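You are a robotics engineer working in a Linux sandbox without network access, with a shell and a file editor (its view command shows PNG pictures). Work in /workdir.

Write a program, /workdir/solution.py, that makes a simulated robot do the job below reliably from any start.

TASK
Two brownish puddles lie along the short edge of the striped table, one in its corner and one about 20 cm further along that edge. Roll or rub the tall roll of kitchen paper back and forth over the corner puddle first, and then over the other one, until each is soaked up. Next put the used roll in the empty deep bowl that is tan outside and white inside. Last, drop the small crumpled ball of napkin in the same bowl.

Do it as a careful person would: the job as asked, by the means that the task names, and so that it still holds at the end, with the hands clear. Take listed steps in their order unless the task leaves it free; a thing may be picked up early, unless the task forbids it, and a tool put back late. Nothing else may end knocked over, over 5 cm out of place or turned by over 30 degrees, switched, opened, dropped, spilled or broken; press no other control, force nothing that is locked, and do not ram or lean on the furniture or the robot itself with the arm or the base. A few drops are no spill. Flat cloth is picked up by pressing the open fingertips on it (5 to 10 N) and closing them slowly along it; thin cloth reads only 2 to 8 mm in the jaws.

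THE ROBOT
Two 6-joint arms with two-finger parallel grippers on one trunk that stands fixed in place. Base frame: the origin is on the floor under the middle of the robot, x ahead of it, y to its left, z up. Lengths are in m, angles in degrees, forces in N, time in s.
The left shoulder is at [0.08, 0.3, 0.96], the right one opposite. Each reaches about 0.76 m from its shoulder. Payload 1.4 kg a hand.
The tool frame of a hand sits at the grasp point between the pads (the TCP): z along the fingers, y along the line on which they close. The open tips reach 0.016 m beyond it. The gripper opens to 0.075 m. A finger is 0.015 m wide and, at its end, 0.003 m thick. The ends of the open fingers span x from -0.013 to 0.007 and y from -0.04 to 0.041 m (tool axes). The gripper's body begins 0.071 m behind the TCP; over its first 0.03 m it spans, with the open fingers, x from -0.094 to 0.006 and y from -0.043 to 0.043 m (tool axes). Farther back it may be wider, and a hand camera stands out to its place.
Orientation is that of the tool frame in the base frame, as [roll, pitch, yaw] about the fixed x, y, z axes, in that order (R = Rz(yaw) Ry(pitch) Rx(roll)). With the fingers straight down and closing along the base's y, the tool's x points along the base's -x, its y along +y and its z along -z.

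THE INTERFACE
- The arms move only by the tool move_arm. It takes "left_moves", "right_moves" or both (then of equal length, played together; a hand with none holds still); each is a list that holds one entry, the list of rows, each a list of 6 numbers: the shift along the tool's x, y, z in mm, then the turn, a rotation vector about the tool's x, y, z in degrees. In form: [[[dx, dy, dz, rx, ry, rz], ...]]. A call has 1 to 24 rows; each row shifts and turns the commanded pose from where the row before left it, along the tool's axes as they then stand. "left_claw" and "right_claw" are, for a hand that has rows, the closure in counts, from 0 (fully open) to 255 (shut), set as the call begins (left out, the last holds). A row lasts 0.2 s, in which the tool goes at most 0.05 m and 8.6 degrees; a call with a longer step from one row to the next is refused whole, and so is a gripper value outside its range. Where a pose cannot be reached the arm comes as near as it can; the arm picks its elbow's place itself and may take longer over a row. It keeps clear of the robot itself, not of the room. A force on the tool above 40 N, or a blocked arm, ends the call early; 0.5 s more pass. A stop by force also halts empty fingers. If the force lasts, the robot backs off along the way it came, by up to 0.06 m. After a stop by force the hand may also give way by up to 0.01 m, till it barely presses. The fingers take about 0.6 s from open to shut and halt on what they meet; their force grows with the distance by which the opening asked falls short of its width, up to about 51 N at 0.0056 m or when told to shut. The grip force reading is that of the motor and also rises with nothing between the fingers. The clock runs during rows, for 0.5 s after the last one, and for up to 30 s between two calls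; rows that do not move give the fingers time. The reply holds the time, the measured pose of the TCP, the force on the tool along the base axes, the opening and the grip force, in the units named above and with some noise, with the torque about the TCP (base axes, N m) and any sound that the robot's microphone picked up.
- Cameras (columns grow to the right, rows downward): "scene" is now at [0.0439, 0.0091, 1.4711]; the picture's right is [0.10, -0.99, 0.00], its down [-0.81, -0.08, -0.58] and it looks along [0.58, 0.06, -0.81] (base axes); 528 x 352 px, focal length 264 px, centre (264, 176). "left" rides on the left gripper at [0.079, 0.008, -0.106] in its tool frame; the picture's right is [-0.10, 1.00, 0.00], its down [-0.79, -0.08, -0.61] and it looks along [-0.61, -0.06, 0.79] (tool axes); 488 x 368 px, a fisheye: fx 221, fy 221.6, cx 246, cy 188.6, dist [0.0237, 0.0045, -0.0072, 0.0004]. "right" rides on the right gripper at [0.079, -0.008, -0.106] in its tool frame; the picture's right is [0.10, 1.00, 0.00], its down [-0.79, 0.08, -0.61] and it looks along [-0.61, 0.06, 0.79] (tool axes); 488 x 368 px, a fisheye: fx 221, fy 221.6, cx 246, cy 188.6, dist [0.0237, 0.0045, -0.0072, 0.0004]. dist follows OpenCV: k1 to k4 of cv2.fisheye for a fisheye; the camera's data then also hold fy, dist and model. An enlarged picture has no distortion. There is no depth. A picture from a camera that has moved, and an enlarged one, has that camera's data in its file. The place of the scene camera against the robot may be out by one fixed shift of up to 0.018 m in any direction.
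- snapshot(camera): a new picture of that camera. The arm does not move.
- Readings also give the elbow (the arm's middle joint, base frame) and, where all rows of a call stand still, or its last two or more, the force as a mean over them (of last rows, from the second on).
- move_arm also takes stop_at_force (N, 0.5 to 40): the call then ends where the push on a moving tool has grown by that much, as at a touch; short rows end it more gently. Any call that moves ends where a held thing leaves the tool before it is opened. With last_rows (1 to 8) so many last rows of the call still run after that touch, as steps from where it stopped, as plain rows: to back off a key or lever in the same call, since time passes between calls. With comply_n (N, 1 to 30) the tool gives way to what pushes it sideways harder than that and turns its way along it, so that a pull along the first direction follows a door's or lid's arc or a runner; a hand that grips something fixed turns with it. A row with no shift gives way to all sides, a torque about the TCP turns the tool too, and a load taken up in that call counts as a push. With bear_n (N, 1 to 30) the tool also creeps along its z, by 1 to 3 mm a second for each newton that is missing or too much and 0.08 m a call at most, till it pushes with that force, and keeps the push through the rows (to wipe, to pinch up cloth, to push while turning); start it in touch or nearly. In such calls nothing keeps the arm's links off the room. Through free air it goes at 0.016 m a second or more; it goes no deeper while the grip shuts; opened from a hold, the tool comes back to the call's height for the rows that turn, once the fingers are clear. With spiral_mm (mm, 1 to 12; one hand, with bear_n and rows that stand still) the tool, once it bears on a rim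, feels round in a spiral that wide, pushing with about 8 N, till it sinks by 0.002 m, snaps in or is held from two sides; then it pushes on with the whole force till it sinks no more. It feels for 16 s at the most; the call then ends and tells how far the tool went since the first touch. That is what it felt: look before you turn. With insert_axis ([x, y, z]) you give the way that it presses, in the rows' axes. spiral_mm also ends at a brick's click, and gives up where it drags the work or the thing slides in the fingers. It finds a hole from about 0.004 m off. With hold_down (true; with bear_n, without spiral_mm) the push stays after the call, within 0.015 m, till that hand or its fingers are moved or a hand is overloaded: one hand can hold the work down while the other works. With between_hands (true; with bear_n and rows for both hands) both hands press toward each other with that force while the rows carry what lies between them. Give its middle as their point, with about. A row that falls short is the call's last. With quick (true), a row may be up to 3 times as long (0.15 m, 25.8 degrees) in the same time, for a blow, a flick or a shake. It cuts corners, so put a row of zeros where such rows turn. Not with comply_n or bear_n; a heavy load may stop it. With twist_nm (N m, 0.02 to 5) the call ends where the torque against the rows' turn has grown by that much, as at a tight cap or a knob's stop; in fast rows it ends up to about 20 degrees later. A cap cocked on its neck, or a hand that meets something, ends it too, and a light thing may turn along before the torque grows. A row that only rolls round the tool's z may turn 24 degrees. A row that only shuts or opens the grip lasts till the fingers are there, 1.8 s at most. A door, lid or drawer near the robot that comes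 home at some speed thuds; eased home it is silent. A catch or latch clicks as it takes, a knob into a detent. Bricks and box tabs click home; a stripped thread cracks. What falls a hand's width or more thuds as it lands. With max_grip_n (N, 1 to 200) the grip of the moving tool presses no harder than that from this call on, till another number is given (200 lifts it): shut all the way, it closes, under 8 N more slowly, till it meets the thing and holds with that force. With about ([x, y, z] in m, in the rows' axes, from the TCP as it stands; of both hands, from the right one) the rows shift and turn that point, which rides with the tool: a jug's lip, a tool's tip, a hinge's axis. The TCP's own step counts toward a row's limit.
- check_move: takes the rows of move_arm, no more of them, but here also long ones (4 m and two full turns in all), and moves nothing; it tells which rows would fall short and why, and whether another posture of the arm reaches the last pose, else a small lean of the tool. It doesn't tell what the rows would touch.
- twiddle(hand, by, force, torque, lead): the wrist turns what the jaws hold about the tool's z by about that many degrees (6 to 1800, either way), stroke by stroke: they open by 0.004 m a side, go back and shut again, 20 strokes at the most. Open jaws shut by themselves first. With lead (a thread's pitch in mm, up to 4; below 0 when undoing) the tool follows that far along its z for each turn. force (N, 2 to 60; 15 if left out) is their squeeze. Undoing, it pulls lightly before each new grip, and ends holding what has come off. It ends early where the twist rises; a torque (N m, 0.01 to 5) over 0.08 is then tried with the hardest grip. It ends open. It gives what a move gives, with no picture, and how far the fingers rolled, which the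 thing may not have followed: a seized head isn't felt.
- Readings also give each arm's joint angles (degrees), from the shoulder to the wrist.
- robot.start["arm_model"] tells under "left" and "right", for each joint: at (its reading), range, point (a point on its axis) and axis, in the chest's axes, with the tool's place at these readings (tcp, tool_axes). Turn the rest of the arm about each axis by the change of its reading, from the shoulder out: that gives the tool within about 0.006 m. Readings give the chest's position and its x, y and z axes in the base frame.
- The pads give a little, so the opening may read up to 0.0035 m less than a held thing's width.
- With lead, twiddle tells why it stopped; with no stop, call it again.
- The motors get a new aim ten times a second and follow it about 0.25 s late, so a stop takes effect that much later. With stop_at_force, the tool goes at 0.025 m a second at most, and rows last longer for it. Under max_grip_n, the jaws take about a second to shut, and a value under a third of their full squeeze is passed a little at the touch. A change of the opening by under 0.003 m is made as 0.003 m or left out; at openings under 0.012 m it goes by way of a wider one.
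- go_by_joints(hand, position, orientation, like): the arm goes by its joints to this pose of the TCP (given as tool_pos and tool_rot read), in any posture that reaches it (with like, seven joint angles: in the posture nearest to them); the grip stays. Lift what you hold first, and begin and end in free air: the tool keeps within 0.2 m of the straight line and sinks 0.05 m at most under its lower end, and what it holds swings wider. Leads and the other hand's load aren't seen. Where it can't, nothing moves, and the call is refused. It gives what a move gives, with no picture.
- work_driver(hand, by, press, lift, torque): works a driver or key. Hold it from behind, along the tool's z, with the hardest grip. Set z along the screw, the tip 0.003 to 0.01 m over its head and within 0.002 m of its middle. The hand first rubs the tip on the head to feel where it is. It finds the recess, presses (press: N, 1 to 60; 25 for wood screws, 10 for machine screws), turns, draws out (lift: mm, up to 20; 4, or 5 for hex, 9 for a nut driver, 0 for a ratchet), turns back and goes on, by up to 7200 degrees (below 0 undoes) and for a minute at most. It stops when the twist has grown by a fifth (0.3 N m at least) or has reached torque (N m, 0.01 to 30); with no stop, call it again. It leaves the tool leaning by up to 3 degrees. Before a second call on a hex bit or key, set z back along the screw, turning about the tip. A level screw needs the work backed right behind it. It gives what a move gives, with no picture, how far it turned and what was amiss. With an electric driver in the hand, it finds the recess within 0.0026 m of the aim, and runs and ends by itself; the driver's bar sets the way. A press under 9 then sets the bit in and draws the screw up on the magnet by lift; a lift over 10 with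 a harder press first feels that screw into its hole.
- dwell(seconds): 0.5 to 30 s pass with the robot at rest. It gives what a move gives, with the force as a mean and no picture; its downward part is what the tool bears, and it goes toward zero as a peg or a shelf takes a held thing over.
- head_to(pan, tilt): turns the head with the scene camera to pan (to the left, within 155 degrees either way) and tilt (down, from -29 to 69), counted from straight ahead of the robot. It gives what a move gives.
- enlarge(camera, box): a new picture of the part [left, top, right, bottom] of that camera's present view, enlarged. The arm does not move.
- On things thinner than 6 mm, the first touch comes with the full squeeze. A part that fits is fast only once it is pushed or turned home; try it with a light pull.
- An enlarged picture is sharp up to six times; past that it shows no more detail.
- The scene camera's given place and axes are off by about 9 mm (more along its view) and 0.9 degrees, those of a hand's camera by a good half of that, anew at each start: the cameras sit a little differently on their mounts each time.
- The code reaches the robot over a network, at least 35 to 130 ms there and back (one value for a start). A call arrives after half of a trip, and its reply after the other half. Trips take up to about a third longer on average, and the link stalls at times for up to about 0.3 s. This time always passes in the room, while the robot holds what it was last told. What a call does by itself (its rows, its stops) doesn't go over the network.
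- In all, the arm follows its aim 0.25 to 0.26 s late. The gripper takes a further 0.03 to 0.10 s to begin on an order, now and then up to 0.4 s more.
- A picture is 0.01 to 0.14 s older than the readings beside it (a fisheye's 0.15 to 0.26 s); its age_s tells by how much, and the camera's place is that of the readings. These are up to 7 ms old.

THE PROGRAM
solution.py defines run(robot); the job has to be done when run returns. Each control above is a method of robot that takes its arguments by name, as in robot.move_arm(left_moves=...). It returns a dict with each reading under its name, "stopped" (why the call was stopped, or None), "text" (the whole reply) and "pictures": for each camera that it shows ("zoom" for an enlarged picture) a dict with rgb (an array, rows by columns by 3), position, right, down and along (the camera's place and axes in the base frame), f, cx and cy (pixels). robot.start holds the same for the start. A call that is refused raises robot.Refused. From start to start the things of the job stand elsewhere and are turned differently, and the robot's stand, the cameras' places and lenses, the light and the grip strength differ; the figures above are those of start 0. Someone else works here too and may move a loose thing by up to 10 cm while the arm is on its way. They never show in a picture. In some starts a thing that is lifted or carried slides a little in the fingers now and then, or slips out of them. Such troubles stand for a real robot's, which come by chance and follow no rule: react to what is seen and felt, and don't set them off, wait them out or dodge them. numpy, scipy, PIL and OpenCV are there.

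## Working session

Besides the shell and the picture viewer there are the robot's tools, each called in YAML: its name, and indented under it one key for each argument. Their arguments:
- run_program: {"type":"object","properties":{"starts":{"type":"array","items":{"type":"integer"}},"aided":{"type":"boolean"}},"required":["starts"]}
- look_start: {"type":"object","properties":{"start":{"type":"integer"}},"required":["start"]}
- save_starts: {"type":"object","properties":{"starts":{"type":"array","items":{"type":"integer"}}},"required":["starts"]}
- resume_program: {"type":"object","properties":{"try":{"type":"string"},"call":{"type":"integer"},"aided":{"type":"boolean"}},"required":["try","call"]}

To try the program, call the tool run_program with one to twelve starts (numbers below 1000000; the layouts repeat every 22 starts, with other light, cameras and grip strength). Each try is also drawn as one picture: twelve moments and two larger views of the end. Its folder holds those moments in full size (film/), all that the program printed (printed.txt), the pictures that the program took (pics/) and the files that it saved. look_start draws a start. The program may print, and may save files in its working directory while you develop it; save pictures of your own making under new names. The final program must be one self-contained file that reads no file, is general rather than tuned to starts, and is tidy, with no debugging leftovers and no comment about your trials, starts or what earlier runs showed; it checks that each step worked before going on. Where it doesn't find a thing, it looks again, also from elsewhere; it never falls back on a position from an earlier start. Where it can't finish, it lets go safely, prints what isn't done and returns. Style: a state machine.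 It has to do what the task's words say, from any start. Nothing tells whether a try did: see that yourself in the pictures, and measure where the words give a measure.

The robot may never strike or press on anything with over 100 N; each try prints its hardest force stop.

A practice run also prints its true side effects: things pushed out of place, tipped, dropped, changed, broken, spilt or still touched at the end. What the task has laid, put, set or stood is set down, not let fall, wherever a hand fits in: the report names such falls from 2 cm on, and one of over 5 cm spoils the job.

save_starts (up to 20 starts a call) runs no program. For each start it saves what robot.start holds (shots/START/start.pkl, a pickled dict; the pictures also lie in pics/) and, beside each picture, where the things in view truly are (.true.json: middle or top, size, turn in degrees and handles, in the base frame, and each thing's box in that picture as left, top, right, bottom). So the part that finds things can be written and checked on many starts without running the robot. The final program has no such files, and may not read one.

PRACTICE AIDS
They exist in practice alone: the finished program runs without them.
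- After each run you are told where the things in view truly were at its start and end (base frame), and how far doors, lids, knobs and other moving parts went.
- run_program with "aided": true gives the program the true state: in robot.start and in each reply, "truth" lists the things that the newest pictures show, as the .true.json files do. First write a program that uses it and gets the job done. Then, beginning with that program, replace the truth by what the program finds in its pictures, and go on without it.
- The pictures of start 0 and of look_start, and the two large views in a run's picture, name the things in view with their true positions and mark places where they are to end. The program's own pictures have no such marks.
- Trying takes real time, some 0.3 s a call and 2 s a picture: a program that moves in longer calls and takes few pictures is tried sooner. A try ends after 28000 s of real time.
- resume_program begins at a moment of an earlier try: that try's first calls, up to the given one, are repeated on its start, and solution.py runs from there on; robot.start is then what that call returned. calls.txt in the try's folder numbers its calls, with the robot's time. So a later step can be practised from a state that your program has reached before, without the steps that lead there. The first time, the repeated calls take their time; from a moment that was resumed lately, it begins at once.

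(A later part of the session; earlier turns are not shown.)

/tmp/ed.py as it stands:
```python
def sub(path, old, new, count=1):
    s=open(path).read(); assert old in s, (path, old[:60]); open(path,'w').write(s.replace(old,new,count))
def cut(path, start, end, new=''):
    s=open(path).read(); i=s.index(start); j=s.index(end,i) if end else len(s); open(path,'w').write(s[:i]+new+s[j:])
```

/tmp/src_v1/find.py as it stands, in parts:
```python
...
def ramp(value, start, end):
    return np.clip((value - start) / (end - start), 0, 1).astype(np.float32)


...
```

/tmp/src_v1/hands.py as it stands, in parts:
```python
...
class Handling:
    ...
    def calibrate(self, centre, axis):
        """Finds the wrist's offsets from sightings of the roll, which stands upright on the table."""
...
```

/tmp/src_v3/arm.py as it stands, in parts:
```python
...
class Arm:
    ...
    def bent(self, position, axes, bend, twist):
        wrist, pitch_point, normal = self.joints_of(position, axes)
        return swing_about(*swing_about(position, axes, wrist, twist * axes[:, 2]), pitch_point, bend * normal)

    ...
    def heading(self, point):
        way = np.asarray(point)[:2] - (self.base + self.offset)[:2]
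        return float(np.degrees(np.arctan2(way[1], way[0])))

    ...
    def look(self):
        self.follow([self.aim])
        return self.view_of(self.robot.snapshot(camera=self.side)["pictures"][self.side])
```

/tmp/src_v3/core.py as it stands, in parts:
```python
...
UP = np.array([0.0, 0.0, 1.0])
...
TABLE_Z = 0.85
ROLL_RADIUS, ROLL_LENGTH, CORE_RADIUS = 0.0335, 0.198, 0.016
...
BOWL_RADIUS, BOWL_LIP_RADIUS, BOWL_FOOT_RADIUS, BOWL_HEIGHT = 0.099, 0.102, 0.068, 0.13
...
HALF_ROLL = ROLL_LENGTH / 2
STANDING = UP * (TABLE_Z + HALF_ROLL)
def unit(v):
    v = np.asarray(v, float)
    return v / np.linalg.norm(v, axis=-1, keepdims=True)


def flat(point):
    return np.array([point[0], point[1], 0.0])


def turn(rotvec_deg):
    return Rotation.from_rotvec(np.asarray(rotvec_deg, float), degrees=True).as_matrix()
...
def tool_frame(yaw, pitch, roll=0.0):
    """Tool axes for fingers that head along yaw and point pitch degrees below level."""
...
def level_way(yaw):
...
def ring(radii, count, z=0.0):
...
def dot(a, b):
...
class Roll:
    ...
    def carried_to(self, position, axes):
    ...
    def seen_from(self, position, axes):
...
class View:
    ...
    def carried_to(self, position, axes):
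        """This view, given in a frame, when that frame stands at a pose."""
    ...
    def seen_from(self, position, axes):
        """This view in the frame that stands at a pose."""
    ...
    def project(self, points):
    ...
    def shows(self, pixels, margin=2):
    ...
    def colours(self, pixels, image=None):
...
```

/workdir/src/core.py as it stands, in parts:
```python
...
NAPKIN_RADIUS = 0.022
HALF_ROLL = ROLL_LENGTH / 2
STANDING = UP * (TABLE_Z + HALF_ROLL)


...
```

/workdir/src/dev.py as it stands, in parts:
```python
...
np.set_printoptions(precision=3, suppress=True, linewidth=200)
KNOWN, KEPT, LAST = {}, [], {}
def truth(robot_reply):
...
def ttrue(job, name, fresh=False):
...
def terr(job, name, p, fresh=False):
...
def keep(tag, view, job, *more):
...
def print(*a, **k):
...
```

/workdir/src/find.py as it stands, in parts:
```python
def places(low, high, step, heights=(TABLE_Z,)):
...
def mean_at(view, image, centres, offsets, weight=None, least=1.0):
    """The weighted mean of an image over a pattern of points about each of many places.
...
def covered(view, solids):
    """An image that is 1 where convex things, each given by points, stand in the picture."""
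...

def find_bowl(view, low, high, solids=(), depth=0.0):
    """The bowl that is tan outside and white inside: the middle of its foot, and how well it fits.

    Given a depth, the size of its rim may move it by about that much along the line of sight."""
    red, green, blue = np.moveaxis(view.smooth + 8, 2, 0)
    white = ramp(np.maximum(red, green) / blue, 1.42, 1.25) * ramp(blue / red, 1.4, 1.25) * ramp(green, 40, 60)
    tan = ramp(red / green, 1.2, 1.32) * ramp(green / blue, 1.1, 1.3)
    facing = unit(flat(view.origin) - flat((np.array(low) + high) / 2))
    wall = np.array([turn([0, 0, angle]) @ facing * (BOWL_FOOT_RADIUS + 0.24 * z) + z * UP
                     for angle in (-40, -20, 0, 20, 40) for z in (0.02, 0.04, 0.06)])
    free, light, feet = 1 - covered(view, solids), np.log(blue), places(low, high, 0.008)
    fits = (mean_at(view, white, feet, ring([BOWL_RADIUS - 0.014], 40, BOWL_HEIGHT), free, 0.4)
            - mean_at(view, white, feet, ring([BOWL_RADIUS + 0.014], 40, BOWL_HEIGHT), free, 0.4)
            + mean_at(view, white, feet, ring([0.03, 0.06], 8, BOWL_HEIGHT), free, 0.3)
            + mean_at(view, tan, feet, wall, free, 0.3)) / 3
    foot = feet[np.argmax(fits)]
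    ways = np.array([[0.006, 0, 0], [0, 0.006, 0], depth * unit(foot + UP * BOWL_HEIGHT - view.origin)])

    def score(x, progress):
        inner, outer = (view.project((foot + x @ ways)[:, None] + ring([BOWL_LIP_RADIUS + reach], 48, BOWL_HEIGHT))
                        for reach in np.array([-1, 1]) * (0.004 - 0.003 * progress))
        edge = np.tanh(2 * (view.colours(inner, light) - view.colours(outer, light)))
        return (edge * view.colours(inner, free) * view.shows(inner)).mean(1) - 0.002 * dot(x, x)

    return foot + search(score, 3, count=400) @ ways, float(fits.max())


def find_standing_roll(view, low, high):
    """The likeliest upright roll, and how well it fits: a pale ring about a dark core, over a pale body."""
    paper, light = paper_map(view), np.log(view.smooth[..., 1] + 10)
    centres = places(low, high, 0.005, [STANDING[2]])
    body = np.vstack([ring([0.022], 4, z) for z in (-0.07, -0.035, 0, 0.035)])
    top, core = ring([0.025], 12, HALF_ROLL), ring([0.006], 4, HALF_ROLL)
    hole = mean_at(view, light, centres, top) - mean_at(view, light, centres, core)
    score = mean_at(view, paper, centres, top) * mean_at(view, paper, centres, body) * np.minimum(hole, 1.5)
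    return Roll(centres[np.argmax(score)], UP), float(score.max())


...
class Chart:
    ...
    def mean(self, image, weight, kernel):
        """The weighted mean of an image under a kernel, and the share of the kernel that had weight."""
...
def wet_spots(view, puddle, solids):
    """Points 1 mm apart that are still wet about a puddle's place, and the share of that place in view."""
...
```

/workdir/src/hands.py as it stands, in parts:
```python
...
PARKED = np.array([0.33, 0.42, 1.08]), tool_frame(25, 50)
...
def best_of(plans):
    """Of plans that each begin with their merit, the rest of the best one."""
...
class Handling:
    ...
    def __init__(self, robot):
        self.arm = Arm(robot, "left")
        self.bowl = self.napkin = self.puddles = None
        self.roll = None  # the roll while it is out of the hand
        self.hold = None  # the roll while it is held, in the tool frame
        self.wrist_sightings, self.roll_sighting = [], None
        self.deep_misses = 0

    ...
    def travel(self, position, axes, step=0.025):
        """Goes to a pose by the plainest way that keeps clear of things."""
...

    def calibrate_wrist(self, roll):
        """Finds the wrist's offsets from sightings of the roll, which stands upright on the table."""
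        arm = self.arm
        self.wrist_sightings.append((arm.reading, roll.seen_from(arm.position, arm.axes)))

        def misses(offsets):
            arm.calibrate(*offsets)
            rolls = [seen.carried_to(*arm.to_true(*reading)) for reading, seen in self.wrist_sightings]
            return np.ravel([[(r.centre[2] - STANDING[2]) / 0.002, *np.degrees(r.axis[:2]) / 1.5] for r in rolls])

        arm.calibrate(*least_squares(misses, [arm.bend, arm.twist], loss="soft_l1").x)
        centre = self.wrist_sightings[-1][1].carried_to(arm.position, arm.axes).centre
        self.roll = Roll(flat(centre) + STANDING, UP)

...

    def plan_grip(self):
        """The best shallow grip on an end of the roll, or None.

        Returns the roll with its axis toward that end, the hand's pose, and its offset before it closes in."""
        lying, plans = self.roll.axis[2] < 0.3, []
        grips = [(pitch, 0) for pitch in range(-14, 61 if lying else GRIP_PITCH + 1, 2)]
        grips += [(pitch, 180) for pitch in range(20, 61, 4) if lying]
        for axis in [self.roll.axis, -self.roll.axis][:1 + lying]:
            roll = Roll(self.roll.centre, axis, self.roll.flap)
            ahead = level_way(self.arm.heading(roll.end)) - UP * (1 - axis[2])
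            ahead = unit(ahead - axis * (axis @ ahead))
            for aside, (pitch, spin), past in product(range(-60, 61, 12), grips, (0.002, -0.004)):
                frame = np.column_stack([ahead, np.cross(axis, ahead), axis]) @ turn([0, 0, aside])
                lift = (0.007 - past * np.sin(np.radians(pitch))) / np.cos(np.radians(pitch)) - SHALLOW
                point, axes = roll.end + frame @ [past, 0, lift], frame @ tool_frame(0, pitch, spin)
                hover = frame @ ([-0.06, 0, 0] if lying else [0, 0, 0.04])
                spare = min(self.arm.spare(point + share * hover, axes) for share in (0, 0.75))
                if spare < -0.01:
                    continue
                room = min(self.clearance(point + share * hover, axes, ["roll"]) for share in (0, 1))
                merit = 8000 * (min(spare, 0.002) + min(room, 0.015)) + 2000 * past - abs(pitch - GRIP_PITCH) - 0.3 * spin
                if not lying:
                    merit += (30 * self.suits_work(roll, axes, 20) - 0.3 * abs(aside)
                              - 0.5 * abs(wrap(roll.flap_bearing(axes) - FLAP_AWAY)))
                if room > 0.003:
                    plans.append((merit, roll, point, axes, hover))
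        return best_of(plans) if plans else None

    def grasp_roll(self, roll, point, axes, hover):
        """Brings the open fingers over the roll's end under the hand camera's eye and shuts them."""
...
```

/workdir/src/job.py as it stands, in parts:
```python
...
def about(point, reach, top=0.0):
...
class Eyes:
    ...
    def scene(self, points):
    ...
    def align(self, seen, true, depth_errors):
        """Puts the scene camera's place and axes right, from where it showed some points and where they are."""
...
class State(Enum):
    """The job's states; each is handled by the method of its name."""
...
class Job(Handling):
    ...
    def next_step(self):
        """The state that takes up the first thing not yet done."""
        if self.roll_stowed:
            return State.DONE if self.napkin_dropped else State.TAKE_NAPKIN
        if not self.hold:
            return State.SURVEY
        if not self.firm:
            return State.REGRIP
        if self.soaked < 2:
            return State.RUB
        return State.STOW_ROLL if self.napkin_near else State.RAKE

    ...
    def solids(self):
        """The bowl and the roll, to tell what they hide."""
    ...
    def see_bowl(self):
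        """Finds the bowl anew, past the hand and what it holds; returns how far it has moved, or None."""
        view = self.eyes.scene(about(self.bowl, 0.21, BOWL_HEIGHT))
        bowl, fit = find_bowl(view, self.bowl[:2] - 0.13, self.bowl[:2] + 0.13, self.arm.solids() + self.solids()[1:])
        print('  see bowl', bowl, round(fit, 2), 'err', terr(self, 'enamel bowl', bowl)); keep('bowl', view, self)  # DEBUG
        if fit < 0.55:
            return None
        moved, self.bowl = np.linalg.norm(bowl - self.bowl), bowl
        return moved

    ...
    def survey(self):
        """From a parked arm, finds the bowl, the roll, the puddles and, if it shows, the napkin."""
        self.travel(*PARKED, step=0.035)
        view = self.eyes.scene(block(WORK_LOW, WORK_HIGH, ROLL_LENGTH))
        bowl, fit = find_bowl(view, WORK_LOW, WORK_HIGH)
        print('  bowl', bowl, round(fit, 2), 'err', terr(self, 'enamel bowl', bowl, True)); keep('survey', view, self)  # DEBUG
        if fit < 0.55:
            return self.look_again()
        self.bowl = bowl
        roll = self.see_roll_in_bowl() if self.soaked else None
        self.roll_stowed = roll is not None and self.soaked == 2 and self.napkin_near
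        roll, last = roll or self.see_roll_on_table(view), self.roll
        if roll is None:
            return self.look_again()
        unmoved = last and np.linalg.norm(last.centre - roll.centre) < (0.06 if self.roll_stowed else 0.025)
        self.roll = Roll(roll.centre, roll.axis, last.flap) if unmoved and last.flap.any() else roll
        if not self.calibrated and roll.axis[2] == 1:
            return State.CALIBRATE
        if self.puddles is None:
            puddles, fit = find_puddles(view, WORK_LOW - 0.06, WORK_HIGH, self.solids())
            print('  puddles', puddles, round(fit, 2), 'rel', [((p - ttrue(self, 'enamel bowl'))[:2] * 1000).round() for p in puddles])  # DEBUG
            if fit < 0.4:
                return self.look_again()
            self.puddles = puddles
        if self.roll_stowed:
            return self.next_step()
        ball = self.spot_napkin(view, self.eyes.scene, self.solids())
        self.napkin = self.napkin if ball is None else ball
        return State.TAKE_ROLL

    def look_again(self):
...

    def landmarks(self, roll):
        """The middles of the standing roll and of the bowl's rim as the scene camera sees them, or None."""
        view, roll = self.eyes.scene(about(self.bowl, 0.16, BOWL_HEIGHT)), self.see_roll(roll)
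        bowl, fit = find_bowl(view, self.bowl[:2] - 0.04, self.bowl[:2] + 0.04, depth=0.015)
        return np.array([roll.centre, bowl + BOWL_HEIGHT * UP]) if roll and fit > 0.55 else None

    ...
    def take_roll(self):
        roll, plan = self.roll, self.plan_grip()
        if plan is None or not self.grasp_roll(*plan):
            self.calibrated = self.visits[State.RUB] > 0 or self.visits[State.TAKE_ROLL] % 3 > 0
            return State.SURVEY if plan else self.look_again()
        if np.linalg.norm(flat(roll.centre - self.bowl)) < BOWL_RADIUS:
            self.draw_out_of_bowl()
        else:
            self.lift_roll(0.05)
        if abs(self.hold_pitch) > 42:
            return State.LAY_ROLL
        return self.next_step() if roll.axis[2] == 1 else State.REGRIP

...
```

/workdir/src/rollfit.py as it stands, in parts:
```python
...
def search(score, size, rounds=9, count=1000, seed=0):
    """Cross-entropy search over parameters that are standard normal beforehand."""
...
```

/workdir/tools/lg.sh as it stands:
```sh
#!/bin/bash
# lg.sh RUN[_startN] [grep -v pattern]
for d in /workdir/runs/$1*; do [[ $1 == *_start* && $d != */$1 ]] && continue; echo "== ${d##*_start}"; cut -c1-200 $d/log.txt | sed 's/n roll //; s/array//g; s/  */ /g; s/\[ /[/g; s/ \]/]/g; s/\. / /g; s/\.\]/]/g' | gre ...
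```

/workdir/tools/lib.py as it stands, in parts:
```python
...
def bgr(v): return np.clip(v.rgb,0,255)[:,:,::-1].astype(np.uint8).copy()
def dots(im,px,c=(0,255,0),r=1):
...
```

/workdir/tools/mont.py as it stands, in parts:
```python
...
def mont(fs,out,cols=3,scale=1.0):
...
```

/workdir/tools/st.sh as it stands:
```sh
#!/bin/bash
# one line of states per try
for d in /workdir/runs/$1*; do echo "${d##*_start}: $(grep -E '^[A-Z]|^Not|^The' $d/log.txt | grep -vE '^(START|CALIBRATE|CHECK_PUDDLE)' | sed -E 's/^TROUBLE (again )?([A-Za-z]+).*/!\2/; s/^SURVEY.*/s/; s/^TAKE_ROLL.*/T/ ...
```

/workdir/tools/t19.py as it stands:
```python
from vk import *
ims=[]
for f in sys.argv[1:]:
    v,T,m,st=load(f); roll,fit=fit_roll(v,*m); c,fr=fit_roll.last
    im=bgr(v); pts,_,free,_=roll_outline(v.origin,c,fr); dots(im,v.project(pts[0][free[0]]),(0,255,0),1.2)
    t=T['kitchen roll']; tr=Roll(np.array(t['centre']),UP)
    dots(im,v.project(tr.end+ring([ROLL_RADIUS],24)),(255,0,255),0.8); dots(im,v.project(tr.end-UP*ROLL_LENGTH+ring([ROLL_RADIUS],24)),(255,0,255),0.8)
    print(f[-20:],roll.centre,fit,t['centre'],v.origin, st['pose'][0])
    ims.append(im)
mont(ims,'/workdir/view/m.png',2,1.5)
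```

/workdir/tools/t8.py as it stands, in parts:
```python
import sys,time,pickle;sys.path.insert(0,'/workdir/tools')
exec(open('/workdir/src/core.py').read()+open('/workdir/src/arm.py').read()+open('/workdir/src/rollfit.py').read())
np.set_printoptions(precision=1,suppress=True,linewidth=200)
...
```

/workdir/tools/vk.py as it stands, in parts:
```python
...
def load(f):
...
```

```bash
cd /workdir; tools/st.sh 026; for d in runs/026_*; do echo -n "${d##*_start}: "; grep -E 'study bowl|shift' $d/log.txt | sed 's/study bowl.*err/hb/; s/  */ /g' | tr -d '\n'; grep -A2 shift $d/log.txt | grep -E '^  bowl' | sed 's/.*err/ sb/' | tr -d '\n';  grep -A5 shift $d/log.txt | grep -E '^  see roll' | sed 's/.*err/ sr/' | tr -d '\n'; grep changed $d/log.txt | cut -c1-14,28- | tr -d '\n'; echo; done; tools/lg.sh 026_start65 'standing|bowl \[|see roll' | head -60
```

```text
29: s s T rub rub rub rub rub K K K STOW s N D 
43: s s T G s T G s T G s T G s T rub rub K K STOW s N D 
46: s s T rub rub rub K STOW s N D 
48: s s T rub rub rub K G s T K STOW G s T STOW s N N FETCH_ROLL 290 s T G s T K K G s T K STOW s N D 
51: s s T rub rub K K K K STOW s N D 
52: s s T rub rub K STOW s N D 
54: s s T G s T G s T rub rub K K K K STOW s N D 
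55: s s T G s T rub rub K K K K K STOW s N D 
56: s s T G s T G s T rub rub K K K STOW s N D 
61: s s T G s T rub rub K !Blocked K K K STOW s N D 
64: s s T G s T rub rub K STOW s N D 
65: s s s T s T s T s s s s s s T s T s T s Not done: the corner puddle is not soaked up Not done: the second puddle is not soaked up Not done: the roll is not in the bowl Not done: the napkin is not in the bowl 
29:  hb [-1. 1.] shift [ 4.147 5.867 -4.305] [ 0.981 -0.359 -0.828] [-0.8 -0.3 -0.2 0.9 0.4 0.1] cal 2.5 0.1 sb [ 3. -1.] sr [2. 3.]  changed 1.0  0.007 0.021]
43:  hb [-6. -1.] shift [ 0.778 12.171 2.464] [ 0.812 -0.463 0.475] [-0.7 0.7 -0.5 0.7 -0.4 -0.1] cal -3.0 1.3 sb [-2. -0.] sr [-1. -2.]  changed 0.093 nap at [-0.043 -0.028  0.027]
46:  hb [4. 3.] shift [15.319 7.7 -9.441] [ 0.247 -0.09 0.671] [ 0.2 -0.1 0.5 -0.3 0.4 -0.5] cal 5.0 0.9 sb [4. 2.] sr [9. 2.]  changed 0.986 nap at [ 0.021 -0.04   0.022]
48:  hb [-3. -1.] shift [ 0.054 -5.926 -8.142] [ 0.175 0.176 -0.652] [-0.5 -0.2 0.4 0.6 0.1 -0.1] cal -1.0 -0.7 sb [-0. -2.] sr [ 0. -3.]  changed 0.989 nap at [ 0.051 -0.011  0.024]
51:  hb [-4. 1.] shift [ 3.674 -3.258 8.951] [-0.052 -0.554 -0.87 ] [-0.5 -0.4 -0.7 0.3 0.3 0.5] cal 3.0 -0.3 sb [-2. -0.] sr [ 2. -0.]  changed 1.0  0.032 0.024]
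52:  hb [-8. -2.] shift [-15.066 -13.157 -0.953] [ 0.008 0.301 -1.173] [-0.7 -0. 0.1 0.9 -0.3 0.2] cal -2.4 1.7 sb [-4. -2.] sr [ 1. -3.]  changed 0.984 nap at [0.036 0.039 0.024]
54:  hb [1. 7.] shift [10.6 10.16 -5.606] [0.125 0.069 0.342] [ 0.3 -0.5 0.4 -0.3 0.8 -0.1] cal -0.4 1.9 sb [-0.  5.] sr [2. 4.]  changed 0.3114 nap at [-0.024 -0.056  0.022]
55:  hb [0. 6.] shift [ 9.315 3.077 -7.512] [ 0.099 -0.06 -0.746] [-0.2 -1.1 0.4 0.2 1.2 0.3] cal -1.3 -2.2 sb [1. 2.] sr [6. 1.]  changed 0.0811 nap at [-0.054 -0.006  0.022]
56:  hb [0. 6.] shift [0.643 7.561 1.636] [-0.095 0.03 0.281] [ 0.2 -0.4 -0. -0.2 0.5 0.4] cal -0.6 1.4 sb [0. 5.] sr [5. 5.]  changed 0.489 nap at [-0.046  0.022  0.025]
61:  hb [1. 4.] shift [-13.462 5.117 6.95 ] [ 0.103 0.174 -0.62 ] [-0.3 -0.7 -0.3 0.4 0.7 0.9] cal 7.4 -5.2 sb [3. 2.] sr [5. 0.]  changed 0.973 nap at [0.049 0.021 0.022]
64:  hb [-4. -1.] shift [-0.913 1.988 9.904] [ 0.163 -0.419 -0.473] [-0.4 -0.3 -0.8 0.3 0.2 0.6] cal -2.8 1.5 sb [-2. -2.] sr [ 3. -1.]  changed 0.996 nap at [0.054 0.016 0.024]
65:  hb [-5. 2.] shift [-14.001 3.008 -0.263] [ 1.449 -1.483 -4.712] [-4.9 -5.4 -1.5 5.1 5.3 2.1] cal -1.6 2.9 hb [-3. 3.] shift [-3.934 11.874 -4.533] [ 0.376 0.414 -0.001] [ 0.1 -0.9 0.6 0.1 1.1 0.3] cal -1.9 0.3 sb [ 12. -19.] sb [-4. -0.] sr [ 45. -33.] sr [ 22. -16.]
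== 65
START 0
SURVEY 3
CALIBRATE 5
 study [0.737 -0.033 0.938] [-3.868 5.714] 0.29 err [9 -6]
 study [0.73 -0.026 0.945] [-2.978 -4.635] 0.35 err [2 1]
SURVEY 13
CALIBRATE 18
 study [0.765 -0.071 0.951] [-1.297 1.87] 0.36 err [37 -44]
 study [0.789 -0.076 0.95] [-0.552 -0.178] 0.38 err [61 -49]
 shift [-14.001 3.008 -0.263] [1.449 -1.483 -4.712] [-4.9 -5.4 -1.5 5.1 5.3 2.1] cal -1.6 2.9
SURVEY 34
 puddles [([0.598, 0.196, 0.85]), ([0.574, 0.004, 0.85])] 0.86 rel [([8., 376]), ([-16., 184])]
 napkin? [0.676 -0.025 0.87] 0.55 err [39 -15]
 napkin! [0.675 -0.034 0.87] 0.71 err [38 -24]
TAKE_ROLL 36
SURVEY 36
 napkin? [0.677 -0.034 0.87] 0.5 err [40 -24]
 napkin! [0.675 -0.036 0.87] 0.68 err [38 -26]
TAKE_ROLL 39
SURVEY 39
 napkin? [0.676 -0.032 0.87] 0.56 err [39 -22]
 napkin! [0.673 -0.031 0.87] 0.77 err [36 -21]
TAKE_ROLL 42
SURVEY 42
CALIBRATE 46
 study [0.751 -0.067 0.932] [0.525 2.159] 0.27 err [23 -40]
 study [0.743 -0.056 0.952] [-0.573 0.179] 0.2 err [15 -29]
SURVEY 54
CALIBRATE 58
 study [0.789 -0.083 0.979] [-2.962 2.893] 0.3 err [61 -56]
 study [0.787 -0.07 0.959] [0.133 0.1] 0.3 err [59 -43]
SURVEY 68
CALIBRATE 72
 study [0.791 -0.085 0.919] [-1.688 4.859] 0.33 err [63 -58]
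 study [0.797 -0.088 0.973] [-1.124 -0.357] 0.4 err [69 -61]
SURVEY 81
CALIBRATE 85
 study [0.753 -0.067 0.933] [-2.258 6.422] 0.24 err [25 -40]
 study [0.74 -0.052 0.947] [2.316 2.539] 0.16 err [12 -25]
SURVEY 94
CALIBRATE 98
 study [0.761 -0.056 0.98] [3.367 3.448] 0.28 err [33 -29]
 study [0.747 -0.046 0.953] [3.344 2.158] 0.29 err [19 -19]
 shift [-3.934 11.874 -4.533] [0.376 0.414 -0.001] [0.1 -0.9 0.6 0.1 1.1 0.3] cal -1.9 0.3
SURVEY 114
 puddles [([0.584, 0.21 , 0.85]), ([0.558, 0.022, 0.85])] 0.85 rel [([-6., 390]), ([-32., 202])]
 napkin? [0.661 -0.004 0.87] 0.55 err [24 6]
 napkin! [0.657 -0.017 0.87] 0.7 err [20 -7]
TAKE_ROLL 115
SURVEY 115
 napkin? [0.658 -0.009 0.87] 0.52 err [21 1]
 napkin! [0.657 -0.02 0.87] 0.7 err [20 -10]
TAKE_ROLL 118
SURVEY 118
 napkin? [0.655 -0.009 0.87] 0.62 err [18 1]
 napkin! [0.657 -0.015 0.87] 0.74 err [20 -5]
TAKE_ROLL 122
 plan [0 0 1] [0.872 -0.426 0.242] pitch -14 spare -0.004
 near [0.747 -0.032 1.051] [-0.091 0.036 -0] 0.31
```

```bash
cd /workdir/tools && sed -i "s/mont(ims,'\/workdir\/view\/m.png',2,1.5)/mont([i[:260,110:380] for i in ims],'\/workdir\/view\/m.png',4,1.4)/" t19.py && python3 t19.py $(ls ../runs/026_start65/*study.pkl | head -12) >/dev/null; ../tools/lg.sh 026_start43 | grep -E 'study|shift|near|flap|turn'
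```

```text
 study [0.726 -0.024 0.929] [0.17 0.64] 0.29 err [-2 3]
 study [0.729 -0.026 0.948] [-0.359 -0.682] 0.34 err [1 1]
 study bowl [0.584 -0.181 0.848] 0.99 err [-6 -1]
 shift [0.778 12.171 2.464] [0.812 -0.463 0.475] [-0.7 0.7 -0.5 0.7 -0.4 -0.1] cal -3.0 1.3
 near [0.725 -0.026 1.043] [-0.028 -0.134 -0] 0.48
 near [0.728 -0.024 1.043] [0.254 -0.105 -0.001] 0.39
 flap err (1, 167) bearing 169
 turn -60 168
 near [0.618 0.105 1.048] [-0.017 -0.203 -0] 0.52
 near [0.618 0.106 1.048] [-0.071 -0.051 -0] 0.59
 flap err (-116, 107) bearing -45
 turn 30 -45
 near [0.62 0.112 1.048] [0.302 -0.028 -0.001] 0.39
 near [0.622 0.112 1.05] [0.482 0.007 -0.002] 0.4
 flap err (1, 100) bearing 125
 turn -30 125
 near [0.614 0.117 1.047] [0.134 -0.069 -0] 0.5
 near [0.614 0.119 1.048] [-0.034 -0.058 -0] 0.58
 flap err (-1, 95) bearing 58
 turn -30 57
 near [0.618 0.114 1.048] [0.528 0.237 -0.003] 0.39
 near [0.619 0.118 1.048] [-0.145 -0.25 -0.001] 0.47
 flap err (-32, 33) bearing 1
```

View /workdir/view/m.png

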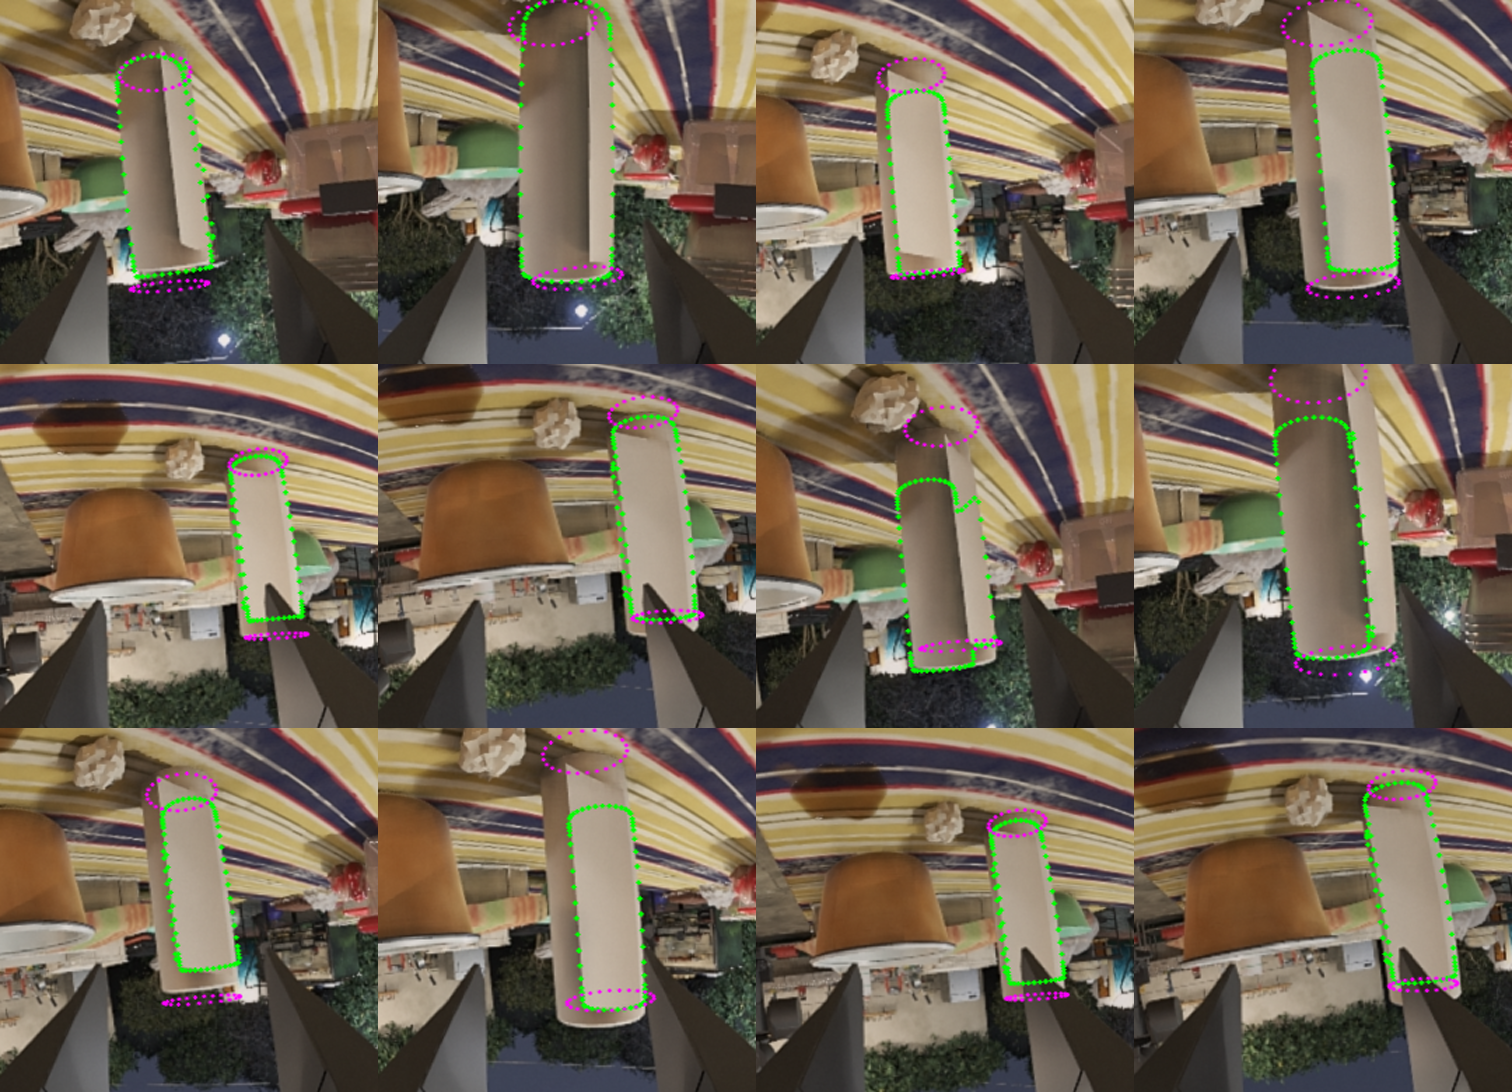

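```bash
cd /workdir && grep -h 'study bowl' runs/026_*/log.txt; cd tools; cat > t26.py <<'EOF'
from vk import *
ims=[]
for f in sorted(glob.glob('/workdir/runs/026_*/*_hbowl.pkl'))[:12]:
    v,T,m,st=load(f); b=flat(T['enamel bowl']['centre'])+UP*TABLE_Z
    im=bgr(v); dots(im,v.project(b+ring([BOWL_LIP_RADIUS],24,0.13)),(0,255,0),0.7); ims.append(im[:240,130:360])
mont(ims,'/workdir/view/m.png',6,1.1)
EOF
python3 t26.py
```

```text
  study bowl [ 0.489 -0.179  0.852] 0.95 err [-1.  1.]
  study bowl [ 0.584 -0.181  0.848] 0.99 err [-6. -1.]
  study bowl [ 0.544 -0.177  0.85 ] 0.93 err [4. 3.]
  study bowl [ 0.537 -0.131  0.85 ] 0.96 err [-3. -1.]
  study bowl [ 0.486 -0.179  0.854] 0.9 err [-4.  1.]
  study bowl [ 0.482 -0.132  0.853] 0.91 err [-8. -2.]
  study bowl [ 0.591 -0.123  0.852] 0.93 err [1. 7.]
  study bowl [ 0.59  -0.224  0.85 ] 0.87 err [0. 6.]
  study bowl [ 0.59  -0.224  0.851] 0.94 err [0. 6.]
  study bowl [ 0.541 -0.226  0.851] 0.86 err [1. 4.]
  study bowl [ 0.536 -0.131  0.848] 0.85 err [-4. -1.]
  study bowl [ 0.585 -0.178  0.842] 0.97 err [-5.  2.]
  study bowl [ 0.587 -0.177  0.842] 0.99 err [-3.  3.]
```

View /workdir/view/m.png

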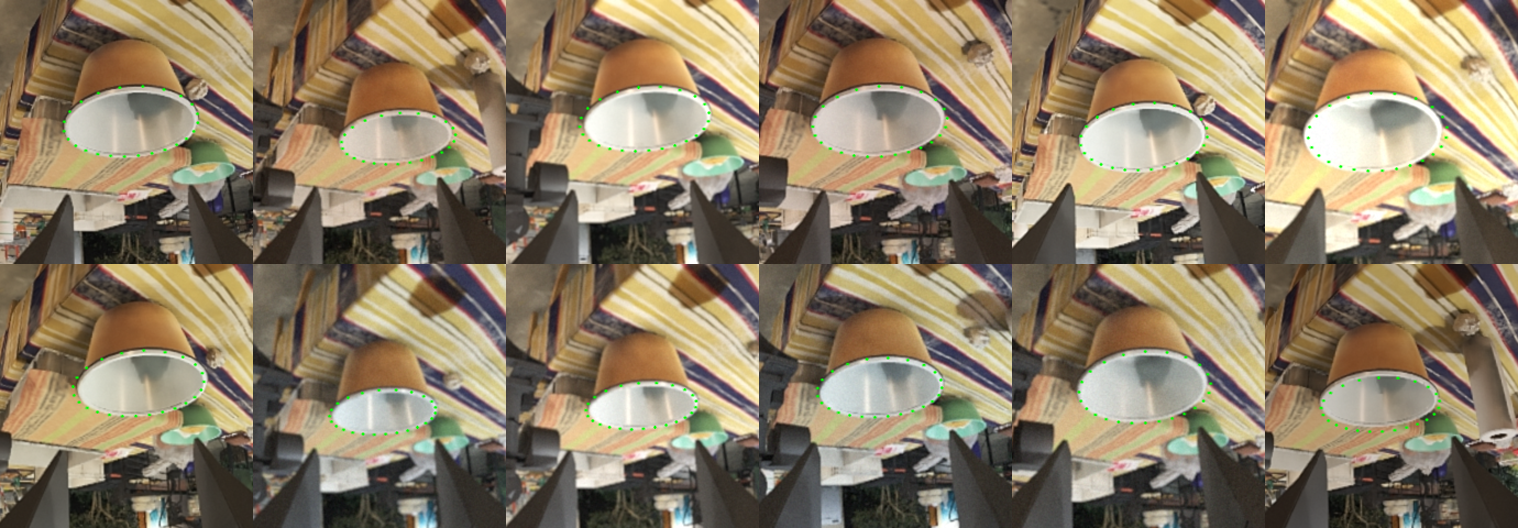

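```bash
cd /workdir && cat > /tmp/e5.py <<'EOF'
import sys; sys.path.insert(0,'/tmp')
from ed import *
F='/workdir/src/find.py'
cut(F,'def find_bowl(','def find_standing_roll','''def find_bowl(view, low, high, solids=(), heights=(TABLE_Z,)):
    """The bowl that is tan outside and white inside: about the middle of its foot, and how well it fits."""
    red, green, blue = np.moveaxis(view.smooth + 8, 2, 0)
    white = ramp(np.maximum(red, green) / blue, 1.42, 1.25) * ramp(blue / red, 1.4, 1.25) * ramp(green, 40, 60)
    tan = ramp(red / green, 1.2, 1.32) * ramp(green / blue, 1.1, 1.3)
    facing = unit(flat(view.origin) - flat((np.array(low) + high) / 2))
    wall = np.array([turn([0, 0, angle]) @ facing * (BOWL_FOOT_RADIUS + 0.24 * z) + z * UP
                     for angle in (-40, -20, 0, 20, 40) for z in (0.02, 0.04, 0.06)])
    free, feet = 1 - covered(view, solids), places(low, high, 0.008, heights)
    fits = (mean_at(view, white, feet, ring([BOWL_RADIUS - 0.014], 40, BOWL_HEIGHT), free, 0.4)
            - mean_at(view, white, feet, ring([BOWL_RADIUS + 0.014], 40, BOWL_HEIGHT), free, 0.4)
            + mean_at(view, white, feet, ring([0.03, 0.06], 8, BOWL_HEIGHT), free, 0.3)
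            + mean_at(view, tan, feet, wall, free, 0.3)) / 3
    return feet[np.argmax(fits)], float(fits.max())


def fit_rim(view, foot, solids=(), depth=0.0, tilt=0.0):
    """The middle and the axis of the bowl's rim, from about where its foot is, and how well they fit.

    The rim may seem to lie off its height by about depth along the line of sight, and to slope by about tilt."""
    free, light, rim = 1 - covered(view, solids), np.log(view.smooth[..., 2] + 8), foot + BOWL_HEIGHT * UP
    ways, circle = np.array([[0.006, 0, 0], [0, 0.006, 0], depth * unit(rim - view.origin)]), ring([1.0], 48)

    def edges(x, reach):
        spokes = unit(circle - UP * (np.radians(tilt) * x[:, 3:] @ circle[:, :2].T)[..., None])
        inner, outer = (view.project((rim + x[:, :3] @ ways)[:, None] + (BOWL_LIP_RADIUS + step) * spokes)
                        for step in (-reach, reach))
        edge = np.tanh(2 * (view.colours(inner, light) - view.colours(outer, light)))
        return (edge * view.colours(inner, free) * view.shows(inner)).mean(1)

    best = search(lambda x, progress: edges(x, 0.005 - 0.004 * progress) - 0.002 * dot(x, x), 5, 12, 600)
    return rim + best[:3] @ ways, unit(np.r_[np.radians(tilt) * best[3:], 1]), float(edges(best[None], 0.002)[0])


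''')
EOF
python3 /tmp/e5.py; cd tools; cat > t27.py <<'EOF'
from vk import *
rng=np.random.default_rng(0)
for f in sorted(glob.glob('/workdir/runs/026_*/*_hbowl.pkl'))[:12]:
    v,T,m,st=load(f); b=flat(T['enamel bowl']['centre'])+UP*TABLE_Z
    p,A=st['pose']; o=[]
    for bend,tw in ((0,0),(8,-6),(-8,-6),(6,7),(-6,7)):
        R=turn(bend*A[:,1])@turn(tw*A[:,2]); piv=p-0.2*A[:,2]
        w=v.carried_to(piv-R@piv,R); t=time.time()
        foot,fit=find_bowl(w,b[:2]-0.1,b[:2]+0.1,heights=TABLE_Z+np.arange(-0.07,0.071,0.01))
        rim,up,q=fit_rim(w,foot,depth=0.02,tilt=4)
        rim=piv+R.T@(rim-piv); up=R.T@up
        o.append('%s %s %.2f/%.2f'%(((rim-b-0.13*UP)*1000).round().astype(int),np.degrees(up[:2]).round(1),fit,q))
    print(f[18:25],' | '.join(o))
print(time.time()-t)
EOF
python3 t27.py | sed 's/  */ /g; s/\[ /[/g'
```

```text
start29 [1 -1 1] [-1.1 0.8] 0.96/0.64 | [2 -2 0] [-1.2 1.2] 0.96/0.63 | [11 -25 -1] [-0.2 -5.8] 0.88/0.23 | [2 -2 0] [-1.1 1.1] 0.96/0.64 | [12 -16 1] [2.1 -3.2] 0.88/0.23
start43 [-2 -5 -5] [-0.9 1.1] 0.99/0.49 | [-1 -5 -5] [-1.2 1.2] 0.92/0.49 | [12 -30 -9] [-0.8 -5.3] 0.88/0.19 | [-1 -5 -5] [-1. 1.3] 0.93/0.49 | [-23 28 23] [-4.6 -1.9] 0.88/0.34
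start46 [8 -1 -3] [-1.1 1.3] 0.96/0.55 | [8 -2 -3] [-1.3 1.3] 0.93/0.55 | [21 -29 -6] [-1.1 -6.3] 0.88/0.20 | [8 -2 -3] [-1.2 1.3] 0.94/0.55 | [16 -17 -2] [0.4 -4. ] 0.87/0.22
start48 [-1 -3 -2] [-0.6 0.6] 0.95/0.60 | [-1 -4 -3] [-0.8 0.8] 0.93/0.60 | [14 -36 -10] [-1.4 -6.4] 0.89/0.23 | [0 -4 -3] [-0.8 1. ] 0.95/0.61 | [-9 1 13] [-1.2 7.1] 0.87/0.33
start51 [0 -4 0] [-0.7 2. ] 0.89/0.59 | [0 -4 0] [-1. 2.] 0.92/0.59 | [14 -38 -5] [-0.4 -6.3] 0.85/0.20 | [0 -5 0] [-0.8 2.1] 0.94/0.58 | [10 -21 0] [2. -3.3] 0.85/0.20
start52 [-6 -4 1] [-0.3 1.4] 0.89/0.58 | [-5 -5 1] [-0.6 1.4] 0.92/0.58 | [6 -36 -6] [-1.1 -7. ] 0.85/0.22 | [-5 -5 0] [-0.5 1.7] 0.94/0.58 | [7 -27 -2] [1.8 -4.8] 0.86/0.20
start54 [5 4 0] [-1.3 0.7] 0.93/0.62 | [5 4 -1] [-1.4 0.7] 0.94/0.62 | [23 -24 -8] [-1.8 -5.1] 0.87/0.24 | [5 4 0] [-1.2 0.7] 0.95/0.63 | [20 1 1] [4.4 0.7] 0.83/0.21
start55 [6 0 -3] [-1.7 1.2] 0.87/0.42 | [6 0 -3] [-1.6 1.1] 0.86/0.42 | [12 -21 8] [-9.2 -9.6] 0.80/0.16 | [4 1 -2] [-1.4 1.1] 0.88/0.42 | [27 -19 -2] [4.7 -3.6] 0.80/0.13
start56 [5 1 -1] [-1.7 1.2] 0.94/0.46 | [5 1 -2] [-1.6 1.1] 0.93/0.46 | [18 -28 3] [-10.1 -9. ] 0.84/0.19 | [5 1 -1] [-1.8 1.2] 0.94/0.46 | [-16 34 28] [-5.7 0.8] 0.86/0.25
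start61 [4 0 -1] [-0.6 1.7] 0.85/0.56 | [4 0 -1] [-0.6 1.7] 0.85/0.56 | [1 -4 18] [-11.4 -7. ] 0.78/0.21 | [4 0 -1] [-0.7 1.7] 0.88/0.56 | [35 -32 -6] [6.1 -3.6] 0.82/0.17
start64 [-1 -4 -4] [-0.8 1.1] 0.85/0.57 | [-1 -4 -5] [-0.8 1.2] 0.91/0.57 | [16 -36 -11] [0.1 -6.8] 0.83/0.20 | [-1 -4 -5] [-0.9 1.2] 0.92/0.57 | [-2 -2 1] [0.6 2.6] 0.83/0.42
start65 [-2 -1 -10] [-0.6 0.4] 0.98/0.55 | [-3 0 -10] [-0.9 0.2] 0.93/0.56 | [5 -18 -11] [0.4 -5.3] 0.89/0.23 | [-2 -1 -10] [-0.7 0.4] 0.94/0.56 | [-3 0 -9] [-0.7 0.7] 0.88/0.55
0.48087620735168457
```

```bash
cd /workdir && cat > /tmp/e6.py <<'EOF'
import sys; sys.path.insert(0,'/tmp')
from ed import *
R='/workdir/src/rollfit.py'; H='/workdir/src/hands.py'; J='/workdir/src/job.py'; F='/workdir/src/find.py'; D='/workdir/src/dev.py'; C='/workdir/src/core.py'
sub(F,'def find_bowl(view, low, high, solids=(), heights=(TABLE_Z,)):','def find_bowl(view, low, high, solids=()):')
sub(F,'places(low, high, 0.008, heights)','places(low, high, 0.008)')
cut(H,'    def calibrate_wrist(self, roll):','    def plan_grip','''    def look_from_above(self, place, back, height, pitch):
        yaw = self.arm.heading(place)
        self.travel(place - back * level_way(yaw) + height * UP, tool_frame(yaw, pitch), step=0.03)
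        return self.arm.look()

    def calibrate_wrist(self):
        """Finds the wrist's offsets from the bowl's rim, which is level and of known height.

        Returns the rim's middle as the hand's camera sees it, or None."""
        arm, sightings = self.arm, []
        local = self.look_from_above(self.bowl, 0.18, 0.29, 55).seen_from(arm.position, arm.axes)
        for bend in range(-9, 10, 3):
            position, axes = arm.bent(*arm.reading, bend, 0)
            view = local.carried_to(position, axes)
            foot, _ = find_bowl(view, self.bowl[:2] - 0.08, self.bowl[:2] + 0.08)
            rim, axis, fit = fit_rim(view, foot, depth=0.012, tilt=3)
            sightings.append((fit, (rim - position) @ axes, axis @ axes, fit))
        rim, axis, fit = best_of(sightings)
        print('  rim fits', np.round([s[0] for s in sightings], 2)); keep('hbowl', local.carried_to(arm.position, arm.axes), self)  # DEBUG
        if fit < 0.3:
            return None

        def misses(offsets):
            arm.calibrate(*offsets)
            return np.r_[(arm.position[2] + arm.axes[2] @ rim - RIM_Z) / 0.002, np.degrees(arm.axes[:2] @ axis) / 1.5]

        arm.calibrate(*least_squares(misses, [0.0, 0.0]).x)
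        return arm.position + arm.axes @ rim

''')
sub(H,"        self.wrist_sightings, self.roll_sighting = [], None\n","        self.roll_sighting = None  # the scene camera's last view of the roll, with the roll as it fits that\n")
sub(C,'HALF_ROLL = ROLL_LENGTH / 2\nSTANDING = UP * (TABLE_Z + HALF_ROLL)\n','HALF_ROLL, RIM_Z = ROLL_LENGTH / 2, TABLE_Z + BOWL_HEIGHT\n')
sub(F,'[STANDING[2]]','[TABLE_Z + HALF_ROLL]')
cut(J,'    def landmarks(self, roll):','        if np.linalg.norm(flat(roll.centre - self.bowl)) < BOWL_RADIUS','''    def rim_in_scene(self):
        view = self.eyes.scene(about(self.bowl, 0.14, BOWL_HEIGHT))
        return fit_rim(view, self.bowl, depth=0.015)[0]

    def calibrate_cameras(self):
        """Finds the offsets of the wrist and the scene camera, from what both cameras see of bowl and puddle."""
        corner, before = self.puddles[0], self.rim_in_scene()
        view = self.eyes.scene(about(corner, 0.11))
        in_scene, _ = wet_spots(view, corner, self.solids()); keep('spud', view, self, corner)
        rim = self.calibrate_wrist()
        if rim is None:
            return State.SURVEY
        print('  study bowl', rim, 'err', terr(self, 'enamel bowl', rim), 'cal', round(self.arm.bend, 1), round(self.arm.twist, 1))  # DEBUG
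        corner = corner + flat(rim) - flat(self.bowl)
        view = self.look_from_above(corner, 0.05, 0.24, 60)
        by_hand, _ = wet_spots(view, corner, ()); keep('hpud', view, self, corner)
        print('  puddle', len(in_scene), len(by_hand), 'rel', ((by_hand.mean(0) - ttrue(self, 'enamel bowl'))[:2] * 1000).round())  # DEBUG
        self.travel(*PARKED, step=0.035)
        after = self.rim_in_scene()
        if min(len(in_scene), len(by_hand)) > 1500 and np.linalg.norm(after - before) < 0.012:
            self.eyes.align(np.array([(before + after) / 2, in_scene.mean(0)]), np.array([rim, by_hand.mean(0)]), [0.005, 0.03])
            self.calibrated, self.puddles = True, None
        return State.SURVEY

    def take_roll(self):
        if CALIBRATE_ONLY: return State.DONE  # DEBUG
        roll, plan = self.roll, self.plan_grip()
        if plan is None:
            return self.look_again()
        if not self.grasp_roll(*plan):
            return State.SURVEY
''')
sub(J,'''        if not self.calibrated and roll.axis[2] == 1:
            return State.CALIBRATE
''','')
sub(J,'''        if self.roll_stowed:
            return self.next_step()
        ball =''','''        if not self.calibrated:
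            return State.CALIBRATE
        if self.roll_stowed:
            return self.next_step()
        ball =''')
sub(J,'''        bowl, fit = find_bowl(view, self.bowl[:2] - 0.13, self.bowl[:2] + 0.13, self.arm.solids() + self.solids()[1:])
''','''        solids = self.arm.solids() + self.solids()[1:]
        foot, fit = find_bowl(view, self.bowl[:2] - 0.13, self.bowl[:2] + 0.13, solids)
        bowl = fit_rim(view, foot, solids)[0] - BOWL_HEIGHT * UP
''')
sub(J,'''        self.bowl = bowl
        roll = self.see''','''        self.bowl = fit_rim(view, bowl)[0] - BOWL_HEIGHT * UP
        roll = self.see''')
sub(J,"terr(self, 'enamel bowl', bowl, True))","terr(self, 'enamel bowl', fit_rim(view, bowl)[0], True))")
sub(D,'KNOWN, KEPT','CALIBRATE_ONLY = True\nKNOWN, KEPT')
EOF
python3 /tmp/e6.py; tools/b.sh; grep -n STANDING src/{core,arm,rollfit,find,napkin,hands,job}.py
```

```text
(no output)
```

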